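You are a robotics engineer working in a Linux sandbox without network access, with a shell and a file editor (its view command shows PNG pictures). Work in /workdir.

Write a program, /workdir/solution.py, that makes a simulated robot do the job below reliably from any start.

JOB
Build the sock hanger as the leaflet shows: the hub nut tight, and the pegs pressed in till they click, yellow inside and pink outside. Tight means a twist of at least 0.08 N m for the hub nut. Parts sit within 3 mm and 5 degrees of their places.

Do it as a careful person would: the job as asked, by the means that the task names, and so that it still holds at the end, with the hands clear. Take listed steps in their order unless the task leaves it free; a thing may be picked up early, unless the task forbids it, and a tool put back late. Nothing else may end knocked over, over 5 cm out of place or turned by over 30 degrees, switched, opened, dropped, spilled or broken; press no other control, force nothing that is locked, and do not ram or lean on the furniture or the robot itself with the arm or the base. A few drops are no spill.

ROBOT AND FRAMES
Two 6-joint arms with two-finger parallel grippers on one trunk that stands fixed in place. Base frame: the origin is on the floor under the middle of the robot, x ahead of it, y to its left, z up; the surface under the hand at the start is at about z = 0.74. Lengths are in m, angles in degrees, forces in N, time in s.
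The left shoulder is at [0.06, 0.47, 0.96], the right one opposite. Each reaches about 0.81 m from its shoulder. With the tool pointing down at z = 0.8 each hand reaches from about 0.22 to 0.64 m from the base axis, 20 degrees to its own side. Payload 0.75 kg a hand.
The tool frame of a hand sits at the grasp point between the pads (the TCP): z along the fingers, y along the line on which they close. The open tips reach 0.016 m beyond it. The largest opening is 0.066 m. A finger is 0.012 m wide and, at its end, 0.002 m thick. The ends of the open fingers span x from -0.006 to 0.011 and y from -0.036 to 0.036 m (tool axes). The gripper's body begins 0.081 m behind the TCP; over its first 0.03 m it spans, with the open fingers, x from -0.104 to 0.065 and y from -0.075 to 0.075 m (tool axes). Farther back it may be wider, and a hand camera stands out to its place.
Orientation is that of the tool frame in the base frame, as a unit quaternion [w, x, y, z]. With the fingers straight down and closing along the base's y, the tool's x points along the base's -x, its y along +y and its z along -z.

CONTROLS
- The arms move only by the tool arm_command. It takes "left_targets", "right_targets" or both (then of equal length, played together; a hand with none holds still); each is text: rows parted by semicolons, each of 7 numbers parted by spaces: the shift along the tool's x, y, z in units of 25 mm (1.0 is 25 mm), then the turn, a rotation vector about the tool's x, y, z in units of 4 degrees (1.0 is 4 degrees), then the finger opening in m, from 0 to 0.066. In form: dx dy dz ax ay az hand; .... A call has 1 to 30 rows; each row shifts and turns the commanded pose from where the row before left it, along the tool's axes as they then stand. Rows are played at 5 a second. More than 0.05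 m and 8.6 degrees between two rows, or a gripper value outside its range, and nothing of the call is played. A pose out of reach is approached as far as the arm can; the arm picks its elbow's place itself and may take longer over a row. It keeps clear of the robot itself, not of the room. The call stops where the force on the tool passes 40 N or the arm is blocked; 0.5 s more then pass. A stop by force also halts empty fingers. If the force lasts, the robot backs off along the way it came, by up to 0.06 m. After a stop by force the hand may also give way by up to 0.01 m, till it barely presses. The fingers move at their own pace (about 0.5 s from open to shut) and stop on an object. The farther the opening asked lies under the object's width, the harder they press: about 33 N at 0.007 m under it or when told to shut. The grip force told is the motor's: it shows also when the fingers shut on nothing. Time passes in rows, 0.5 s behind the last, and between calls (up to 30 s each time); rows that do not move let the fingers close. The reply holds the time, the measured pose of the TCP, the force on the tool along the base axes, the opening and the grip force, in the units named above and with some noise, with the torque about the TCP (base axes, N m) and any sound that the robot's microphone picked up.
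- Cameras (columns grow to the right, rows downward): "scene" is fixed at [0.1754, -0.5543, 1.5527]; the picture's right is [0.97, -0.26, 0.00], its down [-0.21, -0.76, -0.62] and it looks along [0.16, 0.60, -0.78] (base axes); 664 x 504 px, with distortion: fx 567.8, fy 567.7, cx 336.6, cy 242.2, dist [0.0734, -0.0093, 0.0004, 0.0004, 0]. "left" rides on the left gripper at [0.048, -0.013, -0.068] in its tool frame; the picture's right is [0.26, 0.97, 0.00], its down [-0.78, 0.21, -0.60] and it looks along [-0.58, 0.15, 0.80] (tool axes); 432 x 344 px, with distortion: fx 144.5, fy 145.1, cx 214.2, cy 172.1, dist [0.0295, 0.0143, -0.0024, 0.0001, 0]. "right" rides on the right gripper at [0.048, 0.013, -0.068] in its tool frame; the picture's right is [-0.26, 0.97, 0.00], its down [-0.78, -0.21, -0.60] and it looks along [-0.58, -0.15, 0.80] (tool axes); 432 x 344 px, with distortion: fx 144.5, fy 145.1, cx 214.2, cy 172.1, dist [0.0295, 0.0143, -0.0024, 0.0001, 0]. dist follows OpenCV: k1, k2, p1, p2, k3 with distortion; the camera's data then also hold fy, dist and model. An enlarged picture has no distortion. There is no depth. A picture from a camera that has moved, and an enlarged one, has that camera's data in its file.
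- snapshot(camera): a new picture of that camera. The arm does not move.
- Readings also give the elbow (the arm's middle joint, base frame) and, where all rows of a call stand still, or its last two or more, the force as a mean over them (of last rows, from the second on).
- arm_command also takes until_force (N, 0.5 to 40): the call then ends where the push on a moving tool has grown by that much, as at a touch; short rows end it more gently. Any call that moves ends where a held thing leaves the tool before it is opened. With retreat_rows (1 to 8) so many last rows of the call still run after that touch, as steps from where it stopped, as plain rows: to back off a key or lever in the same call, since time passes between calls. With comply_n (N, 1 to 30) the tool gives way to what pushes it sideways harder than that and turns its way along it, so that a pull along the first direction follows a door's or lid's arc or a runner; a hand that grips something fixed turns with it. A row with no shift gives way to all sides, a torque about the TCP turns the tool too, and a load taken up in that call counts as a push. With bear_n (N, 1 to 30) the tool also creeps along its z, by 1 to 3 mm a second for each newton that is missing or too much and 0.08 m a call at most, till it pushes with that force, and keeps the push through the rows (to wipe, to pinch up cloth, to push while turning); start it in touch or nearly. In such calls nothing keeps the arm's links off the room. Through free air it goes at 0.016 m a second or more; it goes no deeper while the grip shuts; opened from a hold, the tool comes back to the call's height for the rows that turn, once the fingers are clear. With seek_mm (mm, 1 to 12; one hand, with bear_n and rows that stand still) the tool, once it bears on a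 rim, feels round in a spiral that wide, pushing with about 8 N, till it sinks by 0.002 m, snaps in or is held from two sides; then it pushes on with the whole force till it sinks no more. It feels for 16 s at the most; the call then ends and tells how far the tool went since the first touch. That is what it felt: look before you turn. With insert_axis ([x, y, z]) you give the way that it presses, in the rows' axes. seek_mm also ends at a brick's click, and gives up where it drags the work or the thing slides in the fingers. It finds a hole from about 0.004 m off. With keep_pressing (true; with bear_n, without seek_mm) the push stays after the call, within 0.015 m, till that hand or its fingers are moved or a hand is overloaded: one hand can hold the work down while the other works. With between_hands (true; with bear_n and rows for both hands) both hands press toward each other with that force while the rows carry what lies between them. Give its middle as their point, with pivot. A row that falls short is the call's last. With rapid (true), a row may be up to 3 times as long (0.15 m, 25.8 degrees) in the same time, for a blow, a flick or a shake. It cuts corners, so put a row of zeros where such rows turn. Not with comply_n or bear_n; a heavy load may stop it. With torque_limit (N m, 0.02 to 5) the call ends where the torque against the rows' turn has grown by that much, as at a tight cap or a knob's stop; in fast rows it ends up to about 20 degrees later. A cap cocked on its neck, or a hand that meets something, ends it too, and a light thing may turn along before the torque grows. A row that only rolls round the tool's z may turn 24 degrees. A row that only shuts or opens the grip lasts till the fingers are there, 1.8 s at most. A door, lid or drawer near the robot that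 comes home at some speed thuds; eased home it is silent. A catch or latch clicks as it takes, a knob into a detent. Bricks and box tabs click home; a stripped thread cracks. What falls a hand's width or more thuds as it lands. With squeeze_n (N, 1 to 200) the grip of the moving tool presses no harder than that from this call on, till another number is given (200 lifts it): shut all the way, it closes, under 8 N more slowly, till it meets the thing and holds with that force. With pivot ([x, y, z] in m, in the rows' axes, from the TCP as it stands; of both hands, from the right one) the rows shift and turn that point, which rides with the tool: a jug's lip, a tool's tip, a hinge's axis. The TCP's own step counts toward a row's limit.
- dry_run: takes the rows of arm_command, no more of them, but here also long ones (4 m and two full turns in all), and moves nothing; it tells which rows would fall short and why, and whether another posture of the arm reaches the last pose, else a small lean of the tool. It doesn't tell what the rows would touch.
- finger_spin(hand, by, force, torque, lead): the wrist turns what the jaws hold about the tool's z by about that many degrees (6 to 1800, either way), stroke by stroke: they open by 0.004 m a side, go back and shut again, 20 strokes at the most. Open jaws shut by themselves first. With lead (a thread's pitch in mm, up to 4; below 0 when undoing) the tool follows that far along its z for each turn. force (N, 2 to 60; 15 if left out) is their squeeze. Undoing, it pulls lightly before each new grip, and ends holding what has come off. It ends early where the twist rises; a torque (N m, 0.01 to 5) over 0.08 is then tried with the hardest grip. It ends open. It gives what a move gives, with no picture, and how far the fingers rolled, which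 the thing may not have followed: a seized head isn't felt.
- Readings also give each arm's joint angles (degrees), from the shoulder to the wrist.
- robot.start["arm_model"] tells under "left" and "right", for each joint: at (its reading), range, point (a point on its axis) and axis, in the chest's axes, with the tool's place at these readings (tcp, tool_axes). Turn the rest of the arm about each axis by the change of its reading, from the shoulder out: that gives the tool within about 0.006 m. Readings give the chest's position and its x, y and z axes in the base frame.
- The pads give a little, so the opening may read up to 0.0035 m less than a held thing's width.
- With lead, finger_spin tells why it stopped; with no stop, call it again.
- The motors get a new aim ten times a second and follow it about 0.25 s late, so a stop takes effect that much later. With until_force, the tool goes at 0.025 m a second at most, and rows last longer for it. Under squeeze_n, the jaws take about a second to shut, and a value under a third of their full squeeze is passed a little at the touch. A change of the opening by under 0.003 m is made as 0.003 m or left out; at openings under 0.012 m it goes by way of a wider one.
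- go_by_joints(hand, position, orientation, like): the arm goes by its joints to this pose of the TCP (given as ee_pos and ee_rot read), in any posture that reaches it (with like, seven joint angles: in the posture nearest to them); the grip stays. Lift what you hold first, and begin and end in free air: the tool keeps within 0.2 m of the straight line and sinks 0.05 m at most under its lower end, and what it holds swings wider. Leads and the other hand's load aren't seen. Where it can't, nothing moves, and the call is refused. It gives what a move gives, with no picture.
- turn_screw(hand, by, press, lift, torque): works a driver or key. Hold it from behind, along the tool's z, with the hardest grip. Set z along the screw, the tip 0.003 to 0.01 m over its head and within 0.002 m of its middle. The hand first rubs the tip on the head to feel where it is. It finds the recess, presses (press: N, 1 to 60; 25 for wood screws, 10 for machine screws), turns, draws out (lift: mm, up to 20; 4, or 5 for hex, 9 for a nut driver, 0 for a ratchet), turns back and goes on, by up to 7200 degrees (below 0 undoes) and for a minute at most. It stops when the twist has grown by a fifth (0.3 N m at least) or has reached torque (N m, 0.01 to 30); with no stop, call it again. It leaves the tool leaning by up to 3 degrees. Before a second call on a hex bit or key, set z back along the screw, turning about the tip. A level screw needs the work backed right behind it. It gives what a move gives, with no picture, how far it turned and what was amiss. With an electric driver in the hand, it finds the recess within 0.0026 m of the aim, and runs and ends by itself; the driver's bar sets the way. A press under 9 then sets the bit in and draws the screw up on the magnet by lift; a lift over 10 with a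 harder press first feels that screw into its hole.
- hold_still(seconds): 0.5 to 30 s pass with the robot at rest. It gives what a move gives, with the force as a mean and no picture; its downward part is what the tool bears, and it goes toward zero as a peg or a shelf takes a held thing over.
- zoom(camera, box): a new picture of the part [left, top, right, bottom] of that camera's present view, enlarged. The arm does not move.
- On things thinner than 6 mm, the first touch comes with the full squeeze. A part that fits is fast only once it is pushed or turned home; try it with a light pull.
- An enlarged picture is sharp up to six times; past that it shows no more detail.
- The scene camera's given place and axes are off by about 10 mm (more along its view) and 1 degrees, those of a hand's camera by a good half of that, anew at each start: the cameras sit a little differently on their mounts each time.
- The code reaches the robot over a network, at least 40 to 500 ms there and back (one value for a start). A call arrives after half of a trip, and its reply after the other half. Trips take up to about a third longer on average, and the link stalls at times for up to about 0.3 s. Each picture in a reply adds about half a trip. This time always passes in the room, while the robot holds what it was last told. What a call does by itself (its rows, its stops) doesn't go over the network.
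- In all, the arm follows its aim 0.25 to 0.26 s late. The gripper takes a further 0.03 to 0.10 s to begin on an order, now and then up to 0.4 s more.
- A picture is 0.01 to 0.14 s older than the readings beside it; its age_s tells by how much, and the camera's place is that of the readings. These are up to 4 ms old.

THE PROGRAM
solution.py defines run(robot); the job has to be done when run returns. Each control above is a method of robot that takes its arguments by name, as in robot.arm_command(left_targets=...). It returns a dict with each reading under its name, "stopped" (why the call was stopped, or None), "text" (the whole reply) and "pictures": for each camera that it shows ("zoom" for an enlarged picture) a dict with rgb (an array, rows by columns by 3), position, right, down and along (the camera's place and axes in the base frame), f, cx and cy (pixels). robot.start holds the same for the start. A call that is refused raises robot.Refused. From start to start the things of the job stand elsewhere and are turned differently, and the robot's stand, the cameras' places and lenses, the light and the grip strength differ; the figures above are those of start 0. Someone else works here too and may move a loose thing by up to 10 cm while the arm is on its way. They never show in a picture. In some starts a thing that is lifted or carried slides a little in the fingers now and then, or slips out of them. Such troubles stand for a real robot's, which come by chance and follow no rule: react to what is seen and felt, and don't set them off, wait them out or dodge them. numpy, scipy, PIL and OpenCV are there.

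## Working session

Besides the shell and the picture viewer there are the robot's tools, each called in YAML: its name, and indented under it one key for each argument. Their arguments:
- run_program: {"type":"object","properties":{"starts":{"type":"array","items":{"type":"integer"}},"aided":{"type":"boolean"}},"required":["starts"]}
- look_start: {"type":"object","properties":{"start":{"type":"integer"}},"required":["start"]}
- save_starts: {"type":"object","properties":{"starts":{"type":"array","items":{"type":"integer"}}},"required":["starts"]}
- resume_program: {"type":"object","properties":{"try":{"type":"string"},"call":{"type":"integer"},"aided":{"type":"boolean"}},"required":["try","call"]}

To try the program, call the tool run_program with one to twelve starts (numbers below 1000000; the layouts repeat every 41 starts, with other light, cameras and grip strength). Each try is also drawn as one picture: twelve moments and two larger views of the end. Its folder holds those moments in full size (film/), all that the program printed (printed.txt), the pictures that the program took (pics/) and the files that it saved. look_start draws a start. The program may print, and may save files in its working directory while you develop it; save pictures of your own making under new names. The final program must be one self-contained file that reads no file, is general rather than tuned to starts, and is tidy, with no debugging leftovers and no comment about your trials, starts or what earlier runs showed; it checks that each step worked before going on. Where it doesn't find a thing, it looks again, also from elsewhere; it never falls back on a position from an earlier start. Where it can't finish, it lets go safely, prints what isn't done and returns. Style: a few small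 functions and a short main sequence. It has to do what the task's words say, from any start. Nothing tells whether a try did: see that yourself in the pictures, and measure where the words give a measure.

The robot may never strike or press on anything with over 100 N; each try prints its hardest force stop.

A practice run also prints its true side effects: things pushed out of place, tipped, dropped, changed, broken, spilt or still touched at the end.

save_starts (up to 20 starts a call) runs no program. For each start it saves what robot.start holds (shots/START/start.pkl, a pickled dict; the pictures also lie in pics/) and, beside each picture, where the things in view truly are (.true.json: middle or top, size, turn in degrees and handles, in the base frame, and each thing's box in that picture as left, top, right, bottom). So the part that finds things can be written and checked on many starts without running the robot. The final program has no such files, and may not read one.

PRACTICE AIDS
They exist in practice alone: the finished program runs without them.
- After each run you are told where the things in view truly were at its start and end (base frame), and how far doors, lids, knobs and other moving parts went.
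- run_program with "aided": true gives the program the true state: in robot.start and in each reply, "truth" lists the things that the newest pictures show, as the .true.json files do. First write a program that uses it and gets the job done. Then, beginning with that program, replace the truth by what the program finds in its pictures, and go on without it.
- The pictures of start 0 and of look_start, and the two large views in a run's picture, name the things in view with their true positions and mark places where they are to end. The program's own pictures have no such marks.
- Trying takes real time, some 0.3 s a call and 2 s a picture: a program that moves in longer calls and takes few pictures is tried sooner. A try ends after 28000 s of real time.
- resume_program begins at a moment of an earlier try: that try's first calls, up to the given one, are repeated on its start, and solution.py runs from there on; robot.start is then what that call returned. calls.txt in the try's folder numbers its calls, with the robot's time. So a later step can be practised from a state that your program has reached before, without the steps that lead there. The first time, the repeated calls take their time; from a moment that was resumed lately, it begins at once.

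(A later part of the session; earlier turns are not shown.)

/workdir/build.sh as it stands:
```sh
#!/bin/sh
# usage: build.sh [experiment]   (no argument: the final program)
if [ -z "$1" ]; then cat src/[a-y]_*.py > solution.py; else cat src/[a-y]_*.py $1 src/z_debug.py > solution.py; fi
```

```bash
cd /workdir; cat src/e_table.py
```

```text
# ---------------------------------------------------------------- the table

CELL = 5
GRID = np.stack(np.meshgrid(np.arange(150, 850, CELL), np.arange(-600, 700, CELL), [TABLE + 8], indexing='ij'), -1)[:, :, 0]


def disc(diameter):
    return cv2.getStructuringElement(cv2.MORPH_ELLIPSE, (diameter // CELL | 1,) * 2)


def cheapest(cost):
    return GRID[np.unravel_index(cost.argmin(), cost.shape)]


def cell_of(T):
    return tuple(((T[:2, 3] - GRID[0, 0, :2]) / CELL).round().astype(int).clip(0, np.array(GRID.shape[:2]) - 1))


class Table:
    """The two hands and what they know of the table: its free top, the patches of colour on it, and the things."""

    def __init__(self, robot):
        self.hands = self.left, self.right = Hand(robot, 'left'), Hand(robot, 'right')
        self.hanger, self.board, self.nut = Hanger(), Board(), Nut()
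        self.patches, self.top, self.room = [], {}, None

    def park(self, hand):
        rest = pose(290, 450 * hand.sign, 1000, 180)
        if norm((hand.at() - rest)[:3, 3]) > 50:
            hand.travel(rest, 150)

    def use(self, hand):
        for other in self.hands:
            if other is not hand:
                self.park(other)
        return hand

    def survey(self, hands, shift=0):
        """Charts the table from three places a hand. What is not wood and wider than any part is no free table top."""
        self.patches = []
        for hand in hands:
            self.top[hand] = np.zeros(GRID.shape[:2], bool)
            self.use(hand).gap = 0 if hand.held else 66
            for x, y, lean in ((320, 260, -14), (350, 210, 10), (400, 170, 30)):
                hand.travel(pose(x, (y + shift) * hand.sign, 1030, 180 - 15 * hand.sign, (0, -lean, 0)))
                self.top[hand] |= self.chart(hand.look())

    def chart(self, picture):
        wood = np.pad(picture.sample(~np.any(list(picture.masks.values()), 0), GRID) > .5, 15).astype(np.uint8)
        top = cv2.morphologyEx(cv2.morphologyEx(wood, cv2.MORPH_OPEN, disc(15)), cv2.MORPH_CLOSE, disc(125))[15:-15, 15:-15] > 0
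        for colour, height in (('white', 0), ('teal', 0), ('peg', 45)):
            coloured = picture.sample(picture.masks[colour], GRID + (0, 0, height)) > .5
            count, labels = cv2.connectedComponents((top & coloured).astype(np.uint8))
            self.patches += [(colour, GRID[labels == k]) for k in range(1, count) if (labels == k).sum() > 30]
        return top

    def cells(self, colour):
        return [cells for c, cells in self.patches if c == colour]

    def measure_room(self):
        """How far each cell is from the leaflet, the robot's stand and the sides of the area that the parts lie in."""
        parts = np.vstack([self.loose_arms(), self.plate(), self.hanger.outline(), self.nut.outline()])
        low, high = parts.min(0) - 55, parts.max(0) + 55
        top = np.any(list(self.top.values()), 0) & (GRID[..., :2] > low[:2]).all(2) & (GRID[..., 1] < high[1])
        top |= gap_to(GRID, parts) < 15
        self.room = gap_to(GRID, GRID[~top])

    def pegs(self, but=None):
        things = [thing for thing in (self.board, self.hanger) if thing is not but]
        return np.reshape([thing.where(peg)[:3, 3] for thing in things for peg in thing.pegs()], (-1, 3))

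    def plate(self):
        return carried(self.board.pose, [(x, y, 0) for x in range(-72, 73, 12) for y in range(-91, 92, 13)])

    def loose_arms(self):
        """The teal cells that do not belong to the hanger."""
        patches = [cells[gap_to(cells, self.hanger.spokes()) > 26] for cells in self.cells('teal')]
        return np.vstack([cells for cells in patches if len(cells) > 30] + [np.zeros((0, 3))])

    def clutter(self, thing):
        """Points of all that is in the way of this thing, but for the loose arms."""
        loose = [self.hanger] + [self.nut] * (self.hanger.handle.shape is not NUT)
        return np.vstack([self.plate()] + [other.outline() for other in loose if other is not thing])

    def headroom(self, thing, start, goal):
        """How high the thing has to be carried on its straight way."""
        way, radius = np.linspace(start[:3, 3], goal[:3, 3], 30), thing.radius()
        if gap_to(way, self.pegs(thing)).min() < max(radius + 12, 120) or way[:, 0].min() - radius < STAND - 85:
            return 115
        return 48 if gap_to(way, np.vstack([self.clutter(thing), self.loose_arms()])).min() < radius + 5 else 14

    def crowding(self, thing, radius):
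        """For each cell: the cost of having less room than this round the thing."""
        room = np.minimum(self.room, gap_to(GRID, self.clutter(thing)))
        return 3 * (radius - room).clip(0) + .1 * (radius + 30 - room).clip(0)

    def spots(self, thing, cost):
        """For many turns of the thing: the cheapest place at which it lies clear of all else, as its cost and pose."""
        arms, outline, spots = self.loose_arms(), thing.outline(), []
        if isinstance(thing, Arm):
            arms = arms[gap_to(arms, outline) > 25]
        gap = gap_to(GRID, np.vstack([self.clutter(thing), arms]))
        touching = (20 * (20 - gap).clip(0) + (40 - gap).clip(0)).astype(np.float32)
        for turn in turns(10):
            footprint = np.zeros((71, 71), np.uint8)
            footprint[tuple((carried(turn @ inv(thing.pose), outline)[:, :2].T / CELL + 35.5).astype(int))] = 1
            total = cost + cv2.dilate(touching, footprint)
            spots.append((total.min(), pose(*cheapest(total)[:2], thing.pose[2, 3]) @ turn))
        return spots

    def candidates(self, thing):
        """The places of the patches that may be the thing, the most likely first."""
        patches = self.cells(thing.colour)
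        if thing is self.board and patches:
            patches = [np.vstack(patches)] + patches
        if thing is self.nut:
            patches = [cells for cells in patches if gap_to(cells, self.hanger.outline()).mean() > 22]
        patches.sort(key=lambda cells: abs(np.log(len(cells) * CELL ** 2 / thing.area)))
        return [pose(*np.median(cells, 0)[:2], TABLE) for cells in patches]

    def inspect(self, thing, place, hand=None):
        """Goes to look for the thing round this place."""
        if hand is None or hand.distance(place[:3, 3]) > 760:
            hand = min(self.hands, key=lambda hand: hand.distance(place[:3, 3]))
        before, thing.pose = thing.pose, place
        self.use(hand).gap = 0 if hand.held else 66
        for _ in range(3):
            place = thing.pose
            hand.travel(hand.viewpoint(place, 150 + 8 * min(len(thing.parts) - 1, 8)))
            found = thing.search(hand)
            if norm((thing.pose - place)[:2, 3]) < 45:
                break
        thing.pose, thing.seen_by = (thing.pose, hand) if found else (before, None)
        return found

    def find(self, thing, hand=None, afresh=False):
        """Makes sure of the thing's place, as this hand sees it, and clears the way for that hand."""
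        if afresh or not thing.seen_by or hand not in (thing.seen_by, None):
            self.locate(thing, hand)
        if hand:
            self.use(hand)

    def locate(self, thing, hand):
        """Looks where the thing was last, then wherever a fresh survey suggests."""
        if thing.pose is not None and self.inspect(thing, thing.pose, hand):
            return
        for shift in (0, -70, 70):
            if thing.pose is not None or shift:
                self.survey(self.hands, shift)
            tried = np.zeros((0, 3))
            for place in self.candidates(thing):
                if len(tried) < 4 and gap_to(place[:3, 3], tried) > 50:
                    tried = np.vstack([tried, place[:3, 3]])
                    if self.inspect(thing, place, hand):
                        return
        raise Trouble(f'the {thing.name} is not to be seen')
```

```bash
cd /workdir; cat src/f_handling.py
```

```text
# ---------------------------------------------------------------- handling

# How a kind of part is taken: the fingers' opening before and after, the height that clears it, the grips,
# the leans that may be added to them, and the force with which it is pressed in.
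Hold = namedtuple('Hold', 'opening width hover grips leans push', defaults=((0,), 0))
Plan = namedtuple('Plan', 'hand start grip goal')

AROUND, FLIPS = range(0, 360, 20), turns(180)
LEANS = (0, 8, 16, 24, 32, 40, 46, -10, -20, -30, -40)
PITCHES = [pose(lean=(0, pitch, 0)) for pitch in (0, 7, -7, 14, -14, 21, -21, 28, -28, 35, -35, 42, -42)]
HOLDS = {ARM: Hold(30, 10.9, 22, [pose(x, 0, 3.5, yaw) for x in (38, 75) for yaw in (180, 0)], LEANS),
         HUB: Hold(30, 10.2, 20, [pose(0, 0, 19.5, yaw) for yaw in AROUND], LEANS),
         NUT: Hold(49, 29.7, 20, [pose(0, 0, 9, yaw) for yaw in AROUND], LEANS),
         **{peg: Hold(30, 10.9, 60, [pose(0, 0, 10, 180) @ pitch for pitch in PITCHES], push=28) for peg in PEGS.values()}}
TOPS = {ARM: [(x, 0, 15.5) for x in (0, 55, 110)], HUB: ring(37, 15.6, n=6), NUT: ring(27, 4, n=8)}


def effort(hand, T, opening, pegs):
    """0 for an easy pose of the hand, more for an awkward one, and infinite if it is out of reach or collides."""
    stretch, body = hand.stretch(T), carried(T, BODY)
    if stretch > 592 or body[:, 2].min() < TABLE + 15:
        return np.inf
    jaws = carried(T, np.vstack([finger(side * opening / 2, (0, 25, 50, 75)) for side in (1., -1.)]))
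    body_gap, jaws_gap = (gap_to(points[points[:, 2] < TABLE + 84], pegs).min(initial=99) for points in (body, jaws))
    if body_gap < 30 or jaws_gap < 5 or jaws[:, 0].min() < STAND - 80:
        return np.inf
    roll, cramped = abs(hand.roll(T)), max(0, STAND - 40 - jaws[:, 0].min(), 240 - hand.distance(T[:3, 3]))
    return max(0, stretch - 552) ** 2 / 25 + 3 * max(0, roll - 165) + roll / 100 + 2 * cramped + 2 * max(0, 16 - jaws_gap)


def plan(table, hands, hold, starts, goals, limits=(999, 999), moved=None):
    """The easiest way to take a part at one of the starts and move it to one of the goals, each given with its cost.

    The limits are those of the effort at both ends. The plan's grip is the hand's pose in the part's frame.
    """
    def reachable(hand, T):
        key = hand, *six(T).round()
        if key not in verdicts and len(verdicts) < 80:
            verdicts[key] = table.use(hand).can_reach(T, hold.opening)
        return verdicts.get(key)

    options, verdicts, pegs = [], {}, (table.pegs(), table.pegs(moved))
    for hand, (i, start), grip, lean in itertools.product(hands, enumerate(starts), hold.grips, hold.leans):
        T = hand.leaned(start @ grip @ pose(z=6), lean) @ pose(z=-6)
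        T, aslant = raised(T, hold.opening / 2 * abs(T[2, 1])), abs(T[2, 1])
        first = effort(hand, T, hold.opening, pegs[0]) if aslant < .4 else np.inf
        for k, (cost, goal) in enumerate(goals if first < limits[0] else ()):
            last = effort(hand, goal @ inv(start) @ T, hold.opening, pegs[1])
            if last < limits[1]:
                options.append((cost + first + last + 60 * aslant + norm(lean_of(T)), Plan(hand, i, inv(start) @ T, k)))
    for _, choice in sorted(options, key=lambda option: option[0]):
        hand, goal = choice.hand, goals[choice.goal][1] @ choice.grip
        if reachable(hand, starts[choice.start] @ choice.grip) and reachable(hand, hand.strained(hold.push, goal)):
            return choice
    return None


def hover(hand, thing, part, grip, height):
    """Comes down on the grip, which is given in the part's frame, and looks twice on the way."""
    def goal(height):
        return raised(level(thing.where(part)) @ grip, height)

    hand.travel(goal(height + 35))
    if thing.refit(hand, hand.look(thing.outline(45, part)), 20, give=thing.give):
        hand.land(goal(height))
        if thing.focus(hand, hand.look(thing.outline(30, part)), part, 6):
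            return hand.land(goal(0), rise=height)
    raise Trouble(f'the {thing.name} is not where it was')


def approach(hand, thing, part, grip):
    """Brings the open fingers down round the part and shuts them."""
    hold = HOLDS[part.shape]
    hand.gap = hold.opening
    hover(hand, thing, part, grip, hold.hover)
    hand.grip(0)
    if abs(hand.width() - hold.width) > 3.5:
        hand.let_go(hold.hover + 20)
        raise Trouble(f'the fingers missed the {thing.name}')


def take(hand, thing, part, grip, height):
    approach(hand, thing, part, grip)
    hand.held = Part(part.shape, inv(grip), GRIPPED)
    hand.origin, thing.seen_by = level(thing.where(part)), None
    hand.held.place = inv(hand.at()) @ hand.origin
    hand.lift(height)
    check_held(hand)


def check_held(hand):
    if abs(hand.width() - HOLDS[hand.held.shape].width) > 3.5:
        hand.held = None
        raise Trouble('a part slipped out of the fingers')


def put(hand, goal, height=100):
    """Carries the held part at this height and sets it down on the table."""
    goal = pose(*goal[:2, 3], hand.origin[2, 3], yaw_of(goal)) @ inv(hand.held.home)
    hand.travel(raised(goal, min(height, 25)), goal[2, 3] + height - TABLE)
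    check_held(hand)
    for depth in (0, 4, 8, 12):
        hand.move(raised(goal, -depth), step=4)
        if hand.at()[2, 3] > goal[2, 3] - depth + 3:
            break
    hand.let_go(40)


def drag(table, hands, thing, part):
    """Slides a thing that cannot be gripped to an easier place, with the tips of the shut fingers pressed on its top."""
    away = norm(GRID - thing.pose[:3, 3], axis=2)
    cost = np.minimum(*(hand.toil(GRID, 35) for hand in table.hands)) + table.crowding(thing, 45) + 4 * (away - 70).clip(0)
    shift, start = pose(*(cheapest(cost) - thing.pose[:3, 3])[:2]), thing.where(part)
    hold = Hold(0, 0, 22, [pose(*top, yaw) for top in TOPS[part.shape] for yaw in range(0, 360, 30)], LEANS)
    choice = plan(table, hands, hold, [start], [(0, shift @ start)], moved=thing)
    if not choice:
        raise Trouble(f'the {thing.name} is out of reach')
    hand = choice.hand
    table.find(thing, hand)
    hand.gap = 0
    hover(hand, thing, part, choice.grip, hold.hover)
    hand.press(hand.load() + 6)
    hand.move(shift @ hand.at(), step=5)
    hand.lift(40)
    thing.pose, thing.seen_by = shift @ thing.pose, None


def bring(table, thing, part, spots):
    """Moves the thing to one of the spots or, if neither hand can, between the hands, from where the other one can."""
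    free = [hand for hand in table.hands if not hand.held]
    between = np.maximum(*(hand.toil(GRID) for hand in table.hands)) + table.crowding(thing, thing.radius())
    for spots in (spots, table.spots(thing, between)):
        goals = [(cost, spot @ part.place) for cost, spot in spots if cost < min(cost for cost, _ in spots) + 40]
        choice = plan(table, free, HOLDS[part.shape], [thing.where(part)], goals, (35, 60), thing)
        if choice:
            table.find(thing, choice.hand)
            goal = goals[choice.goal][1]
            height = table.headroom(thing, thing.pose, goal)
            take(choice.hand, thing, part, choice.grip, min(height, 45))
            put(choice.hand, goal, height)
            thing.pose = goal @ inv(part.place)
            return
    drag(table, free, thing, part)


def compare(hand, hanger, part):
    """The held part's offset from its seat, from one picture of both."""
    check_held(hand)
    toward = pose(*hanger.where(part)[:3, 3], yaw_of(hand.at()))
    picture = hand.look(carried(toward, box(-45, 75, 55, 0, 20)))
    hand.find_held(picture)
    if not hanger.focus(hand, picture, part):
        raise Trouble('the hanger is not where it was')
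    return six(inv(hanger.where(part)) @ hand.at() @ hand.held.place)[:3]


def insert(hand, hanger, part, contact, clear=125):
    """Lowers the held part till it has entered its seat, which it first meets at the height of contact."""
    def goal(height):
        return raised(level(hanger.where(part)), contact + height) @ inv(hand.held.place)

    for shift in [(0, 0, 0)] * 2 + list(ring(1, 0, n=4)):
        hand.travel(goal(45), clear)
        check_held(hand)
        if not hanger.refit(hand, hand.look(hanger.outline(30)), 25, give=FREE):
            raise Trouble('the hanger is not where it was')
        compare(hand, hanger, part)
        hand.land(goal(12))
        compare(hand, hanger, part)
        hand.land(pose(*shift) @ goal(-4), rise=22)
        offset = compare(hand, hanger, part)
        if offset[2] > contact - 2.5 and norm(offset[:2]) < 2:
            hand.press(hand.load() + 4)
            offset = compare(hand, hanger, part)
        if offset[2] < contact - 2 and norm(offset[:2]) < 3.5:
            return offset[2]
        hand.lift(14)
    raise Trouble('a part does not go into its seat')


def leave(table, hand, part):
    """Lets go of the held part, and counts it to the hanger unless a fresh look shows its seat empty."""
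    hanger = table.hanger
    hand.let_go(HOLDS[part.shape].hover + 20)
    hanger.parts.append(part)
    table.find(hanger, hand, afresh=True)
    if part.match < .3:
        hanger.parts.remove(part)
        raise Trouble('a part did not stay in its seat')
```

```bash
cd /workdir; cat src/g_job.py; cat dev/log.py
```

```text
# ---------------------------------------------------------------- the job

def persist(step, table, *arguments, tries=8):
    """Repeats a step that runs into trouble, until so many tries have added no part to the hanger."""
    setbacks = []
    while True:
        try:
            if setbacks:
                start_over(table)
            return step(table, *arguments)
        except Trouble as trouble:
            setbacks.append(len(table.hanger.parts))
            if setbacks.count(setbacks[-1]) == tries:
                raise
            print(f'{trouble}; trying again')


def start_over(table):
    """Doubts all places, and puts back what is held unless it is a peg."""
    for thing in (table.hanger, table.board, table.nut):
        thing.seen_by = None
    for hand in table.hands:
        if hand.held:
            hand.lift(50)
            if hand.held.shape.colour not in PEGS:
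                put(hand, hand.origin)


def look_round(table):
    """Finds the cameras' places, the hands' tilt, the parts and the free room."""
    for hand in table.hands:
        for y in (200, 330, 80):
            table.use(hand).travel(pose(340, y * hand.sign, 960, 180))
            if hand.find_fingers():
                break
        else:
            raise Trouble(f'the {hand.side} camera does not show its fingers')
    table.survey(table.hands[::-1])
    table.find(table.hanger, table.left)
    table.find(table.board, table.right)
    table.survey(table.hands[::-1])
    table.find(table.nut)
    table.measure_room()


def place_hub(table):
    """Brings the hub to where the left hand reaches all its pins and the arms have room."""
    def roll(T):
        return max(abs(hand.roll(T @ seat @ HOLDS[ARM].grips[0])) for seat in hanger.free_seats())

    hand, hanger = table.left, table.hanger
    for moves in range(4):
        table.find(hanger, hand if hand.distance(hanger.pose[:3, 3]) < 600 else None)
        table.survey([hand])
        cost = 2 * hand.toil(GRID, 65) + table.crowding(hanger, 160)
        spots = table.spots(hanger, cost + .1 * (160 - gap_to(GRID, table.loose_arms())).clip(0))
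        spots = [spot for spot in spots if roll(spot[1]) < 160]
        gain = cost[cell_of(hanger.pose)] - cost[cell_of(min(spots, key=lambda spot: spot[0])[1])]
        if moves == 3 or (gain < (90 if hanger.arms or moves else 50) and roll(hanger.pose) < 168):
            return
        bring(table, hanger, hanger.handle, spots)


def fetch(table, thing, grips, goals):
    """Takes the thing with the left hand from straight above, after bringing it nearer if need be.

    Returns the number of the goal that this grip suits best.
    """
    hand, part = table.left, thing.parts[0]
    for _ in range(5):
        choice = plan(table, [hand], HOLDS[part.shape]._replace(grips=grips, leans=[0]), [thing.where(part)], goals, (25, 999))
        if choice:
            table.find(thing, hand)
            take(hand, thing, part, choice.grip, 45)
            return choice.goal
        cost = 2 * hand.toil(GRID, 35) + table.crowding(thing, 65) + .05 * norm(GRID - thing.pose[:3, 3], axis=2)
        bring(table, thing, part, [spot for spot in table.spots(thing, cost) if abs(hand.roll(spot[1])) > 40])
        table.find(thing, hand)
    raise Trouble(f'the {thing.name} does not get within reach')


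def find_arm(table):
    """A loose arm: first those that lie in the hanger's way, then those that are easiest to reach."""
    arm = Arm(table.hanger)
    for shift in (0, -70, 70):
        if shift:
            table.survey(table.hands[::-1], shift)
        cells = table.loose_arms()
        for _ in range(4):
            if len(cells):
                away = norm(cells[:, :2] - table.hanger.pose[:2, 3], axis=1).clip(0, 170)
                around = norm(cells - cells[(away + .05 * table.left.distance(cells)).argmin()], axis=1) < 70
                if table.inspect(arm, pose(*cells[around].mean(0)[:2], TABLE), table.left):
                    return arm
                cells = cells[~around]
    raise Trouble('no loose arm is to be seen')


def seat_arm(table):
    hand, hanger = table.left, table.hanger
    place_hub(table)
    arm, others, seats = find_arm(table), table.loose_arms(), hanger.free_seats()
    others = others[gap_to(others, carried(arm.where(arm.parts[0]), SPINE)) > 30]
    goals = [(5 * max(0, 40 - gap_to(carried(hanger.pose @ seat, SPINE), others).min()), hanger.pose @ seat) for seat in seats]
    part = Part(ARM, seats[fetch(table, arm, HOLDS[ARM].grips[:1], goals)], SWINGS)
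    height = insert(hand, hanger, part, 10.2, 8 + table.headroom(arm, arm.pose, hanger.pose))
    hand.move(raised(hand.at(), -1.5 - height), step=2.5)
    if compare(hand, hanger, part)[2] > 2.5:
        raise Trouble('the arm does not go down on its pin')
    leave(table, hand, part)


def seat_arms(table):
    while table.hanger.free_seats():
        seat_arm(table)


def screw(hand, angle, force, **options):
    """Turns the held nut clockwise while pressing on it. False if the turn was stopped."""
    n = int(np.ceil(angle / 22.5))
    return hand.play([np.zeros(6)] * 4 + [np.r_[np.zeros(5), angle / n]] * n, bear_n=force, **options)


def start_nut(table):
    """Sets the nut on the post, where its thread catches."""
    hand, hanger = table.left, table.hanger
    if hanger.handle.shape is NUT:
        return
    table.find(hanger, hand)
    table.find(table.nut)
    table.patches = []
    grips = [grip @ ON_AXIS for grip in HOLDS[NUT].grips]
    fetch(table, table.nut, grips, [(0, hanger.pose @ pose(0, 0, NUT_HOME, yaw)) for yaw in AROUND])
    yaw = hand.bearing(hanger.pose) + 180 - yaw_of(hanger.pose @ inv(hand.held.home))
    part = Part(NUT, pose(0, 0, NUT_HOME, yaw), SCREWED)
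    clear = 8 + table.headroom(table.nut, table.nut.pose, hanger.pose)
    part.place = raised(part.home, insert(hand, hanger, part, 13.7, clear))
    screw(hand, 150, 8)
    leave(table, hand, part)


def tighten_nut(table):
    """Screws the nut down until the hanger, pressed hard on the table, turns along with it."""
    hand, hanger = table.left, table.hanger
    nut = hanger.handle
    for _ in range(16):
        table.find(hanger, hand)
        yaw = hand.bearing(hanger.pose) + 180 + 150 - yaw_of(hanger.where(nut))
        approach(hand, hanger, nut, pose(yaw=yaw) @ HOLDS[NUT].grips[0] @ ON_AXIS)
        before, height = yaw_of(hanger.pose), nut.place[2, 3] - NUT_HOME
        turned = screw(hand, 300, 14, torque_limit=.12)
        twist, roll = hand.read('ft_torque')[2], hand.roll(hand.at())
        hand.let_go(30)
        table.find(hanger, hand, afresh=True)
        print('  stroke', turned, round(roll), round(height, 1), round(nut.place[2, 3] - NUT_HOME, 1), twist, round(wrap(yaw_of(hanger.pose) - before)))
        if height < 1.2 and (not turned or abs(wrap(yaw_of(hanger.pose) - before)) > 25):
            nut.give, nut.place = None, nut.home
            return
    raise Trouble('the nut does not get tight')


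def choose_site(table):
    """The hand that is to set most of the pegs, and the place near it where the hanger can be turned round."""
    options = []
    for hand in table.hands:
        cost = 3 * table.crowding(table.hanger, 160) + 3 * (table.left.distance(GRID) - 630).clip(0)
        cost += 2 * np.minimum(*(either.toil(GRID) for either in table.hands))
        cost += .5 * hand.toil(GRID, 110) + 3 * (hand.distance(GRID) - 630).clip(0)
        options.append((cost.min() + 5 * max(0, hand.distance(table.pegs()).max() - 600), hand, cheapest(cost)))
    return min(options, key=lambda option: option[0])[1:]


def turn_hanger(table, hand, site, colour):
    """Sets the hanger down at the site, turned so that its empty holes of this colour are easy to reach."""
    def cost(hole):
        poses = [hole @ grip for grip in hold.grips[:7]]
        return min(40, *(effort(hand, hand.strained(10, T), hold.opening, pegs) + norm(lean_of(T)) / 2 for T in poses))

    hanger, hold, pegs = table.hanger, HOLDS[PEGS[colour]], table.pegs(table.hanger)
    spots = [pose(*site[:2], hanger.pose[2, 3]) @ turn for turn in turns(10)]
    spots = [spot for spot in spots if norm(six(inv(hanger.pose) @ spot)[[0, 1, 5]]) > 20]
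    bring(table, hanger, hanger.handle,
          [(2 * sum(cost(spot @ arm.home @ HOLES[colour]) for arm in hanger.free_arms(colour)), spot) for spot in spots])


def fetch_peg(table, main, site, colour):
    """Takes a peg of this colour with a grip that suits one of the empty holes. Returns the hand that holds it."""
    hanger, board, hold = table.hanger, table.board, HOLDS[PEGS[colour]]
    if not board.pegs([colour]):
        raise Trouble(f'no {colour} peg is left in the board')
    for limit in (0, 40, 80, 999):
        table.find(hanger)
        table.find(board)
        pegs = [(peg, flip) for peg in board.pegs([colour]) for flip in FLIPS]
        starts = [level(board.where(peg)) @ flip for peg, flip in pegs]
        goals = [(0, hanger.where(arm) @ HOLES[colour]) for arm in hanger.free_arms(colour)]
        choice = (plan(table, table.hands, hold._replace(grips=hold.grips[:7]), starts, goals, (20, 20))
                  or plan(table, [main], hold, starts, goals, (999, limit)))
        if choice:
            hand, (peg, flip) = choice.hand, pegs[choice.start]
            table.find(hanger, hand)
            table.find(board, hand)
            peg.home, peg.place = peg.home @ flip, peg.place @ flip
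            take(hand, board, peg, choice.grip, 85)
            board.parts.remove(peg)
            board.seen_by = hand
            return hand
        turn_hanger(table, main, site, colour)
    raise Trouble(f'no {colour} peg and hole are within reach')


def set_peg(table, main, site, colour):
    hanger = table.hanger
    hand = next((hand for hand in table.hands if hand.held), None) or fetch_peg(table, main, site, colour)
    parts = [Part(PEGS[colour], HOLES[colour], SNAPPED, arm) for arm in hanger.free_arms(colour)]
    hold = HOLDS[PEGS[colour]]._replace(grips=[inv(hand.held.home)])
    table.find(hanger, hand)
    choice = plan(table, [hand], hold, [hand.at() @ hand.held.home], [(0, hanger.where(part)) for part in parts])
    if not choice:
        turn_hanger(table, hand, site, colour)
        raise Trouble(f'no hole for the {colour} peg is within reach')
    part, hand.clicked = parts[choice.goal], False
    insert(hand, hanger, part, 9.8)
    for _ in range(3):
        hand.press(36)
        part.fast = hand.clicked or compare(hand, hanger, part)[2] < 1
        if part.fast:
            break
        hand.unload()
    leave(table, hand, part)


def set_pegs(table, main, site, colour):
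    while table.hanger.free_arms(colour):
        set_peg(table, main, site, colour)


def place_hanger(table):
    """Brings the hanger to where the left hand reaches the ends of all its arms."""
    hanger = table.hanger
    cost = table.left.toil(GRID, 140) + table.crowding(hanger, 160)
    for _ in range(3):
        table.find(hanger)
        if cost[cell_of(hanger.pose)] > cost.min() + 30:
            bring(table, hanger, hanger.handle, table.spots(hanger, cost))


def nudge(table, arm, angle):
    """Turns an arm by nearly closing the fingers round the place to which its pink peg is to come."""
    hanger, start = table.hanger, table.hanger.where(arm)
    grips = [pose(yaw=angle) @ raised(HOLES['pink'], 16) @ flip @ pitch for flip in FLIPS for pitch in PITCHES]
    choice = plan(table, table.hands, Hold(60, 14, 50, grips), [start], [(0, start)])
    if not choice:
        raise Trouble('an arm that has swung aside is out of reach')
    hand = choice.hand
    table.find(hanger, hand)
    hand.gap = 60
    hover(hand, hanger, arm, choice.grip, 50)
    hand.grip(14)
    hand.grip(36)
    hand.lift(70)
    table.find(hanger, hand, afresh=True)


def align_arms(table):
    """Brings each arm that has swung aside back to the middle of its slot. A push that falls short is made longer."""
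    hanger, beyond = table.hanger, np.full(6, .8)
    place_hanger(table)
    table.find(hanger, table.left)
    for pushes in range(20):
        swings = hanger.swings()
        k = abs(swings).argmax()
        if abs(swings[k]) < .9 + pushes / 30:
            return
        nudge(table, hanger.arms[k], np.clip(-swings[k] - np.sign(swings[k]) * beyond[k], -9, 9))
        if abs(swings[k]) < 5:
            beyond[k] = np.clip(beyond[k] + .7 * np.sign(swings[k]) * hanger.swings()[k], 0, 3)
    raise Trouble('the arms do not stay in line')


def check_pegs(table):
    loose = [peg for peg in table.hanger.pegs() if not peg.fast or peg.match < .2]
    if loose:
        raise Trouble(f'{len(loose)} of the pegs did not click or do not show in their holes')


def withdraw(table):
    for hand in table.hands:
        try:
            if hand.held:
                hand.lift(50)
                put(hand, hand.origin)
            table.park(hand)
        except Trouble as trouble:
            print(f'The {hand.side} hand did not withdraw: {trouble}.')


def run(robot):
    table = Table(robot)
    try:
        persist(look_round, table, tries=2)
        persist(seat_arms, table)
        persist(start_nut, table)
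        persist(tighten_nut, table)
        hand, site = choose_site(table)
        persist(set_pegs, table, hand, site, 'yellow')
        persist(set_pegs, table, hand, site, 'pink')
        persist(align_arms, table, tries=2)
        check_pegs(table)
    except Trouble as trouble:
        print(f'Not finished: {trouble}.')
    withdraw(table)


def _wrap(name, after=None):
    f = globals()[name]
    def g(*a, **k):
        r = f(*a, **k)
        if after: print(' ', name, 'f%d t%.0f' % (len(FILM), Hand.reply['clock']), *after(r, *a))
        return r
    globals()[name] = g
_wrap('compare', lambda r, h, H, *a: (r, 'q%.2f %.2f' % (h.held.match, H.match), 'F%.0f' % h.load(), six(inv(h.held.home) @ h.held.place)[[0, 2, 4]]))
_wrap('take', lambda r, h, th, p, g, ht: (h.side, th.name, th.where(p)[:3, 3], 'q%.2f gap %.1f' % (th.match, h.width()), 'lean %.0f' % norm(lean_of(g)), six(inv(h.held.home) @ h.held.place)[:3]))
_wrap('put', lambda r, h, g, ht=100: (g[:3, 3], round(yaw_of(g)), 'height', ht))
_wrap('drag', lambda r, t, hs, th, p: (th.name, th.pose[:3, 3]))
_wrap('nudge', lambda r, t, arm, a: (t.hanger.arms.index(arm), '%.1f' % a, t.hanger.swings()))
_wrap('leave', lambda r, t, h, p: ('q%.2f part %.2f' % (t.hanger.match, p.match), p.shape.colour, h.clicked, six(inv(p.home) @ p.place)))
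_wrap('choose_site', lambda r, t: (r[0].side, r[1]))
_wrap('hover', lambda r, h, th, p, g, ht: (h.side, th.name, 'q%.2f' % th.match, 'lean %.0f' % norm(lean_of(g)), 'stretch %.0f' % h.stretch(h.at()), 'off', six(inv(level(th.where(p)) @ g) @ h.at())[:3], *([g[:3, 3], th.swings()] if ht == 50 else [])))
_st = Hand.straighten
def _s(self, T):
    if norm(lean_of(T)) > 2.5: print('   tilt', self.side, 'f%d' % len(FILM), lean_of(T)[:2], six(frame(self.tilt, [0, 0, 0]))[3:5])
    return _st(self, T)
Hand.straighten = _s
def _save(name):
    f = globals()[name]
    def g(table, *a):
        hs = [dict((k, v) for k, v in h.__dict__.items() if k != 'robot') for h in table.hands]
        STATES.append((name, NCALL[0], pack(table), a and (a[0].side, a[1], a[2]))); print('==', name, 'call', NCALL[0], 't%.0f' % Hand.reply['clock'])
        return f(table, *a)
    globals()[name] = g
STATES, NCALL = [], [0]
def _shapes(): return dict(hub=HUB, arm=ARM, nut=NUT, plate=PLATE, **PEGS)
def pack(table):
    name = {id(v): k for k, v in _shapes().items()}
    def parts(t): return [(name[id(p.shape)], p.home.copy(), p.give, t.parts.index(p.parent) if p.parent else None, p.place.copy()) for p in t.parts]
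    return dict(hands=[dict(camera=h.camera, tilt=h.tilt, wood=h.wood, gap=h.gap) for h in table.hands], room=table.room, patches=list(table.patches),
                things=[(t.pose, parts(t)) for t in (table.hanger, table.board, table.nut)])
def unpack(robot, d):
    table = Table(robot); table.room, table.patches = d['room'], d['patches']
    for h, v in zip(table.hands, d['hands']): h.__dict__.update(v)
    for t, (T, parts) in zip((table.hanger, table.board, table.nut), d['things']):
        t.pose, t.parts = T, []
        for n, home, give, parent, place in parts:
            if n in HOLES and parent is not None: home, give, place = HOLES[n], SNAPPED, place if norm((place - HOLES[n])[:3, 3]) < 3 else HOLES[n]
            if n == 'arm': home = min(SEATS, key=lambda s: norm(s - home))
            t.parts.append(Part(_shapes()[n], home, give, None if parent is None else t.parts[parent])); t.parts[-1].place = place; t.parts[-1].fast = True
    return table
for _n in ('seat_arm', 'start_nut', 'tighten_nut', 'set_peg', 'align_arms'): _save(_n)
_ins = Table.inspect
def _i(self, thing, place, hand=None):
    r = _ins(self, thing, place, hand)
    print(' inspect', thing.name, 'f%d t%.0f' % (len(FILM), Hand.reply['clock']), place[:2, 3], r, 'q%.2f' % thing.match, *((thing.seen_by.side, thing.pose[:3, 3], round(yaw_of(thing.pose))) if r else ()), thing.swings() if thing.name == 'hub' and thing.arms else '')
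    return r
Table.inspect = _i
_mr = Table.measure_room
def _m(self):
    _mr(self); im = np.dstack([self.room.clip(0, 200).astype(np.uint8)] * 3)
    for c, v in (('white', (255, 0, 0)), ('teal', (0, 255, 255)), ('peg', (255, 255, 0))):
        for cells in self.cells(c): i = ((cells[:, :2] - GRID[0, 0, :2]) / CELL).astype(int); im[i[:, 0], i[:, 1]] = v
    FILM.append(cv2.imencode('.jpg', cv2.resize(im[::-1, ::-1], (432, 344), interpolation=0))[1]); print('tilts', [np.degrees(Rotation.from_matrix(h.tilt).as_rotvec()) for h in self.hands])
Table.measure_room = _m
_plan = plan
def plan(table, hands, hold, starts, goals, *a, **k):
    n, t0 = NCALL[0], time.process_time(); r = _plan(table, hands, hold, starts, goals, *a, **k)
    if not r or NCALL[0] - n > 4: print('   plan', r and r.hand.side, 'calls', NCALL[0] - n, 'cpu %.1f' % (time.process_time() - t0), starts[0][:2, 3], *a[:1])
    return r
```

```bash
cd /workdir; cat src/z_debug.py; cat dev/res.py; cat dev/w.py; cat dev/ed.py; ls runs | tail -30; tail -30 runs/039_start10/log.txt; tail -30 runs/040*/log.txt
```

```text
# ================================================================ development only
import pickle, time
np.set_printoptions(precision=1, suppress=True, linewidth=220)
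FILM = []
def draw(picture, items, tag=''):
    im = picture.rgb.copy(); view = inv(picture.eye); items = [(m, view @ T, c) for m, T, c in items]
    for k, (m, T, c) in enumerate(items):
        X = carried(T, m.points[m.visible(T, [(a, b) for j, (a, b, _) in enumerate(items) if j != k])])
        for u in picture.pixels(X[X[:, 2] > 10]): cv2.circle(im, tuple(int(round(a * 16)) for a in u.clip(-2e3, 2e3)), 10, c, -1, cv2.LINE_AA, 4)
    im = cv2.resize(im, (432, 344)); cv2.putText(im, '%d %s' % (len(FILM), tag), (3, 14), 0, .5, (0, 0, 255), 1); FILM.append(cv2.imencode('.jpg', im, [1, 92])[1])
def savefilm():
    for k in range(0, len(FILM), 20):
        o = [cv2.imdecode(a, 1) for a in FILM[k:k + 20]]; o += [o[0] * 0] * (-len(o) % 4); cv2.imwrite('f%02d.jpg' % (k // 20), np.vstack([np.hstack(o[i:i + 4]) for i in range(0, len(o), 4)])[:, :, ::-1])
_pinit = Picture.__init__
def _p(self, data, eye, wood): _pinit(self, data, eye, wood); self.rgb = data['rgb']; self.data = data
Picture.__init__ = _p
_fit = fit
def fit(picture, parts, guesses, blockers=(), *a, **kw):
    T, q = _fit(picture, parts, guesses, blockers, *a, **kw)
    draw(picture, [(p.shape, T @ p.in_model(), (255, 0, 0)) for p in parts] + [(m, P, (0, 0, 255)) for m, P in blockers], 'q%.2f t%.0f' % (q, Hand.reply['clock']))
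    return T, q
PICS = []
_look = Hand.look
def _lk(self, points=None):
    p = _look(self, points); d = p.data
    PICS.append(dict(d, rgb=cv2.imencode('.jpg', d['rgb'], [1, 95])[1], eye=p.eye, at=self.at(), gap=self.width(), side=self.side, wood=self.wood, frame=len(FILM), truth=truth(), clock=Hand.reply['clock']))
    T = frame(Rotation.from_quat(np.roll(self.read('ee_rot'), -1)).as_matrix(), 1000 * self.read('ee_pos'))
    e = carried(inv(T), 1000 * np.array(d['position'])) - [48, -13 * self.sign, -68]
    e = e - self.__dict__.setdefault("e0", e)
    if norm(e) > 2.5: print('   MOVING', len(FILM), e)
    return p
Hand.look = _lk
_play = Hand.play
def _pl(self, rows, **kw):
    ok = _play(self, rows, **kw)
    extra = [l for l in Hand.reply['text'].split('\n') if not l.startswith(('left_', 'right_', 'clock', 'chest', 'left joints', 'right joints', 'truth', 'stops so'))]
    if extra: print('   >>', Hand.reply['clock'], extra)
    return ok
Hand.play = _pl
def state(h, tag=''):
    print(tag, 't', Hand.reply['clock'], 'at', h.at()[:3, 3], 'yaw %.1f' % yaw_of(h.at()), lean_of(h.at())[:2], 'F', h.read('contact_force'), 'M', h.read('ft_torque') * 100, 'gap %.1f' % h.width())
def truth(name=''):
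    return [(t['name'], np.array(t['centre']) * 1000, t['yaw'], t['tilt']) for t in Hand.reply.get('truth') or [] if name in t['name']]
_run = run
class Capped(Exception): pass
CAP = globals().get('CAP', 4600)
class Counted:
    def __init__(s, robot): s.__dict__['r'] = robot
    def __setattr__(s, k, v): setattr(s.r, k, v)
    def __getattr__(s, k):
        v = getattr(s.r, k)
        if k in ('start', 'Refused'): return v
        def g(**kw):
            NCALL[0] += 1
            if Hand.reply and Hand.reply['clock'] > CAP: raise Capped
            return v(**kw)
        return g
def run(robot):
    import sys, io
    t = time.process_time(); robot = Counted(robot); out, sys.stdout = sys.stdout, open('log.txt', 'w')
    if 'left' not in robot.start.get('pictures', {}) or 'right' not in robot.start.get('pictures', {}):
        a, b = robot.snapshot(camera='left'), robot.snapshot(camera='right'); robot.start = {**robot.start, **b, 'pictures': {**a['pictures'], **b['pictures']}}
    try: _run(robot)
    except Capped: print('CAPPED')
    finally:
        savefilm(); pickle.dump(PICS, open('pics.pkl', 'wb')); pickle.dump(STATES, open('states.pkl', 'wb'))
        if truth('hanger'): pickle.dump(Hand.reply['truth'], open('truth.pkl', 'wb'))
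        print('cpu %.0f' % (time.process_time() - t), 'frames', len(FILM), 'pictures', len(PICS)); sys.stdout.close(); sys.stdout = out
        print(''.join([l for l in open('log.txt') if not l.startswith((' ', '==', 'tilts'))][-12:]))
#!/usr/bin/env python
"""res.py RUN CALL [experiment file]: builds a solution that goes on from the state saved at that call"""
import sys, glob, pickle, base64, zlib, os
run=f'/workdir/runs/{sys.argv[1]}'
S=pickle.load(open(run+'/states.pkl','rb')); name,call,d,a=[s for s in S if s[1]==int(sys.argv[2])][0]
code=f'''
import pickle, base64, zlib
SAVED = pickle.loads(zlib.decompress(base64.b64decode({base64.b64encode(zlib.compress(pickle.dumps((name,d,a))))!r})))
NCALL[0] = {call}
'''
code+=open(sys.argv[3]).read() if len(sys.argv)>3 else '''
def run(robot):
    name, d, a = SAVED; table = unpack(robot, d); hanger = table.hanger
    try:
        persist(seat_arms, table); persist(start_nut, table)
        if name in ('seat_arm', 'start_nut', 'tighten_nut'): persist(tighten_nut, table)
        hand, site = choose_site(table)
        if a and a[1].ndim == 1: hand, site = getattr(table, a[0]), a[1]
        for colour in HOLES: persist(set_pegs, table, hand, site, colour)
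        persist(align_arms, table, tries=2); check_pegs(table)
    except Trouble as trouble: print(f'Not finished: {trouble}.')
    withdraw(table)
'''
open('/workdir/dev/tmp.py','w').write(open('/workdir/dev/log.py').read()+code); os.system('cd /workdir && ./build.sh dev/tmp.py'); print(os.path.basename(run), name, call)
import cv2,numpy as np,sys
o=[]
for a in sys.argv[1:]:
    if ':' in a: run,a=a.split(':')
    for k in range(int(a.split('-')[0]),int(a.split('-')[-1])+1):
        im=cv2.imread(f'runs/{run}/f{k//20:02d}.jpg');k%=20;o.append(im[344*(k//4):344*(k//4+1),432*(k%4):432*(k%4+1)])
n=min(4,len(o));o+=[o[0]*0]*(-len(o)%n)
cv2.imwrite('dev/a.png',np.vstack([np.hstack(o[i:i+n]) for i in range(0,len(o),n)]))
def sub(f, a, b, n=1):
    f='/workdir/src/'+f; s=open(f).read(); assert a in s, (f,a); open(f,'w').write(s.replace(a,b,n))
def swap(f, start, end, new):
    """replace from 'start' up to (not including) 'end'"""
    f='/workdir/src/'+f; s=open(f).read(); a=s.index(start); b=s.index(end,a+1) if end else len(s); open(f,'w').write(s[:a]+new+s[b:])
028_start16
029_start1
029_start16
030_start16
031_start16
032_start16
033_start16
034_start0
034_start1
034_start13
034_start26
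034_start30
034_start34
035_start0
035_start10
035_start13
035_start19
035_start24
035_start26
035_start27
035_start30
035_start33
035_start34
035_start38
035_start6
036_start0
037_start0
038_start0
039_start10
040_start19
 inspect hub f3 t680 [438.1 164.8] True q0.77 left [438.2 165.  738.2] 142 [-0.5 -1.5 -2.  -0.4  0.3  0.6]
 inspect nut f5 t690 [610.9 -25.1] True q0.55 right [610.6 -24.3 738.7] 1 
   plan None calls 0 cpu 0.0 [610.6 -24.3] (25, 999)
   plan None calls 0 cpu 0.1 [610.6 -24.3] (35, 60)
   plan None calls 0 cpu 0.1 [610.6 -24.3] (35, 60)
   plan None calls 0 cpu 0.3 [610.6 -24.3]
the nut is out of reach; trying again
== start_nut call 537 t690
 inspect hub f8 t703 [438.2 165. ] True q0.77 left [437.6 164.3 738.6] 142 [-0.5 -1.4 -1.9 -0.4  0.2  0.5]
 inspect nut f10 t713 [610.6 -24.3] True q0.55 right [610.5 -24.5 739. ] 2 
   plan None calls 0 cpu 0.0 [610.5 -24.5] (25, 999)
   plan None calls 0 cpu 0.1 [610.5 -24.5] (35, 60)
   plan None calls 0 cpu 0.1 [610.5 -24.5] (35, 60)
   plan None calls 0 cpu 0.3 [610.5 -24.5]
the nut is out of reach; trying again
== start_nut call 549 t713
 inspect hub f13 t725 [437.6 164.3] True q0.78 left [438.1 164.7 738.5] 142 [-0.6 -1.5 -2.  -0.4  0.2  0.5]
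 inspect nut f15 t735 [610.5 -24.5] True q0.58 right [610.3 -24.4 739. ] 0 
   plan None calls 0 cpu 0.0 [610.3 -24.4] (25, 999)
   plan None calls 0 cpu 0.1 [610.3 -24.4] (35, 60)
   plan None calls 0 cpu 0.0 [610.3 -24.4] (35, 60)
 inspect nut f17 t746 [610.3 -24.4] True q0.62 left [609.2 -37.5 738.5] -1 
  hover f19 t757 left nut q0.55 lean 46 stretch 596 off [-2.  -0.   1.2]
  drag f19 t774 nut [554.4 -80.1 736.8]
 inspect nut f23 t782 [554.4 -80.1] True q0.64 left [608.9 -38.9 737.9] -1 
   plan None calls 0 cpu 0.0 [608.9 -38.9] (25, 999)
   plan None calls 0 cpu 0.1 [608.9 -38.9] (35, 60)
   plan None calls 0 cpu 0.0 [608.9 -38.9] (35, 60)
   plan None calls 0 cpu 0.3 [608.9 -38.9]
cpu 12 frames 23 pictures 20
  hover f7 t1996 right hub q0.75 lean 0 stretch 536 off [-0.2 -0.6  0.3]
  take f7 t2006 right hub [353.9 -34.6 755.7] q0.75 gap 29.9 lean 0 [-0.1 -0.4  0.5]
  put f7 t2018 [355.  -15.  755.7] -103 height 48
 inspect hub f10 t2030 [355. -15.] True q0.87 right [360.1 -11.  739.9] -9 [12.4 11.7 -7.3  7.2 -3.5  1.9]
  hover f12 t2047 right peg board q0.75 lean 0 stretch 452 off [-1.2 -0.5  0.6]
  take f12 t2056 right peg board [ 442.8 -249.2  756. ] q0.75 gap 10.8 lean 0 [-1.2 -0.6 -0.6]
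  compare f15 t2064 [ 0.2  2.8 68.8] q0.88 0.91 F1 [-1.4  0.5 -1.1]
  compare f17 t2069 [-1.9 -1.2 20.1] q0.86 0.79 F2 [-1.1 -0.3 -1. ]
  compare f19 t2074 [-0.4 -0.4  8.2] q0.86 0.89 F3 [-1.6  0.8 -0.2]
  compare f21 t2078 [-0.3 -0.3  6. ] q0.86 0.93 F8 [-1.7  0.9 -0.3]
   >> 2084.0 ['heard: snap']
 inspect hub f24 t2107 [368.7  -8.4] True q0.86 right [360.2 -12.8 740.4] -10 [12.2 11.2 -6.6  6.8 -1.7  4. ]
  leave f24 t2107 q0.86 part 0.86 pink True [ 0.  -0.   0.  -0.   0.1  0.2]
== set_peg call 1358 t2107
no pink peg is left in the board; trying again
== set_peg call 1358 t2107
no pink peg is left in the board; trying again
== set_peg call 1358 t2107
no pink peg is left in the board; trying again
== set_peg call 1358 t2107
no pink peg is left in the board; trying again
== set_peg call 1358 t2107
no pink peg is left in the board; trying again
== set_peg call 1358 t2107
no pink peg is left in the board; trying again
== set_peg call 1358 t2107
no pink peg is left in the board; trying again
== set_peg call 1358 t2107
Not finished: no pink peg is left in the board.
cpu 25 frames 24 pictures 17
```

```bash
cd /workdir; cat dev/s1.py; cat dev/x2.py; cat dev/lay3.py | head -60
```

```text
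import pickle,time,sys,os
os.system('./build.sh dev/log.py')
src=open('solution.py').read().split('def _wrap(name')[0]+'''
STATES=[]
def _shapes(): return dict(hub=HUB, arm=ARM, nut=NUT, plate=PLATE, **PEGS)
'''+'def unpack'+open('dev/log.py').read().split('def unpack')[1].split('for _n in')[0]
exec(src); np.set_printoptions(precision=0, suppress=True, linewidth=220)
class R:
    class Refused(Exception): pass
    start=pickle.load(open('shots/16/start.pkl','rb'))
    def dry_run(s,**k): return {'text':'every row is in reach'}
def load(run,k):
    S=pickle.load(open(f'runs/{run}/states.pkl','rb')); s=S[k] if isinstance(k,int) else [x for x in S if x[0]==k][0]
    return unpack(R(),s[2]),s
Table.find=lambda *a,**k:None; Table.survey=lambda *a,**k:None; Table.use=lambda s,h:h
LOG=[]
def take(h,th,p,g,ht):
    if th.name=='peg board':
        h.held=Part(p.shape,inv(g)); T=th.where(p)@g; h.at=lambda:T; LOG.append('%s%d'%(h.side[0],norm(lean_of(g))))
    else: LOG.append('[%s %s lean %d'%(h.side,th.name,round(norm(lean_of(g)))))
def put(h,g,ht): LOG.append('to %s h%d]'%(g[:2,3],ht))
def insert(h,H,p,c,*a): LOG[-1]+='/%d'%h.stretch(H.where(p)@inv(h.held.home)); h.clicked=True
def leave(t,h,p): t.hanger.parts.append(p); h.held=None
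def hover(h,th,p,g,ht): LOG.append('%s%d/%d'%(h.side[0],norm(lean_of(g)),h.stretch(th.where(p)@g)))
for n in ('press','grip','lift','move'): setattr(Hand,n,lambda *a,**k:None)
exec(open('dev/s1.py').read())
import json
def things(n):
    T={}
    for c in ('scene','left','right'):
        for t in json.load(open(f'/workdir/shots/{n}/pics/000_{c}.true.json'))['things']: T[(t['name'],tuple(t['centre']))]=t
    return list(T.values())
exec('def board'+open('dev/lay3.py').read().split('def board')[1].split('def layout')[0])
for n in map(int,sys.argv[1:]):
    t,s=load('035_start19','set_peg'); t.board.pose=board(n)[0]; t.patches=[]
    for p,c in zip(t.board.pegs(),'pyyypyypppyp'): p.shape=PEGS['pink' if c=='p' else 'yellow']
    parts=np.vstack([t.plate(),[[*np.array(x['centre'][:2])*1000,0] for x in things(n)]])
    top=(GRID[...,0]>max(160,parts[:,0].min()-75))&(GRID[...,0]<parts[:,0].max()+60)&(GRID[...,1]>parts[:,1].min()-55)&(GRID[...,1]<650); t.room=gap_to(GRID,GRID[~top])
    t.hanger.pose=pose(400,260,740,20); LOG.clear(); t0=time.time()
    h,site=choose_site(t)
    try:
        for c in HOLES: set_pegs(t,h,site,c); LOG.append('|')
        for arm in t.hanger.arms: nudge(t,arm,3)
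    except Trouble as e: LOG.append(str(e).upper())
    print(n,t.board.pose[:2,3],h.side,site[:2],'%.0fs'%(time.time()-t0),*LOG,flush=True)
exec(open('/workdir/dev/o.py').read())
import itertools
class R:
    start=pickle.load(open('/workdir/shots/16/start.pkl','rb'))
L,Rr=Hand(R(),'left'),Hand(R(),'right')
def things(n):
    T={}
    for c in ('scene','left','right'):
        for t in json.load(open(f'/workdir/shots/{n}/pics/000_{c}.true.json'))['things']: T[(t['name'],tuple(t['centre']))]=t
    return list(T.values())
def board(n):
    P=[t for t in things(n) if 'peg' in t['name']]
    if not P: return None
    yaw=P[0]['yaw']; X=np.array([t['centre'][:2] for t in P])*1000
    Z=rot([0,0,yaw])[:2,:2]; U=X@Z
    c=(U.max(0)+U.min(0))/2
    return pose(*(Z@c),TABLE,yaw),len(P),np.ptp(U,axis=0)
def layout(n):
    T=things(n); g=lambda k:[pose(*np.array(t['centre'][:2])*1000,TABLE,t['yaw']) for t in T if k in t['name']]
    return dict(arms=g('hanger arm'),hub=g('hub'),nut=g('nut'),board=board(n))
if __name__=='__main__':
  for n in range(40):
    b=board(n)
    if not b: print(n,'no pegs seen'); continue
    B,k,ptp=b
    out=[]
    for h in (L,Rr):
        s=[min(h.stretch(B@raised(slot,BOARD_TOP)@pose(yaw=f)@g) for g in HOLDS[PEGS['pink']].grips for f in (0,180)) for slot in SLOTS]
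        out.append(np.array(s))
    print(n,B[:2,3],round(yaw_of(B)),k,ptp,'left max %.0f n>570 %d'%(out[0].max(),(out[0]>570).sum()),'right max %.0f n>570 %d'%(out[1].max(),(out[1]>570).sum()),'both %.0f'%np.minimum(*out).max(), 'xmin %.0f'%min((B@s)[0,3] for s in SLOTS))
```

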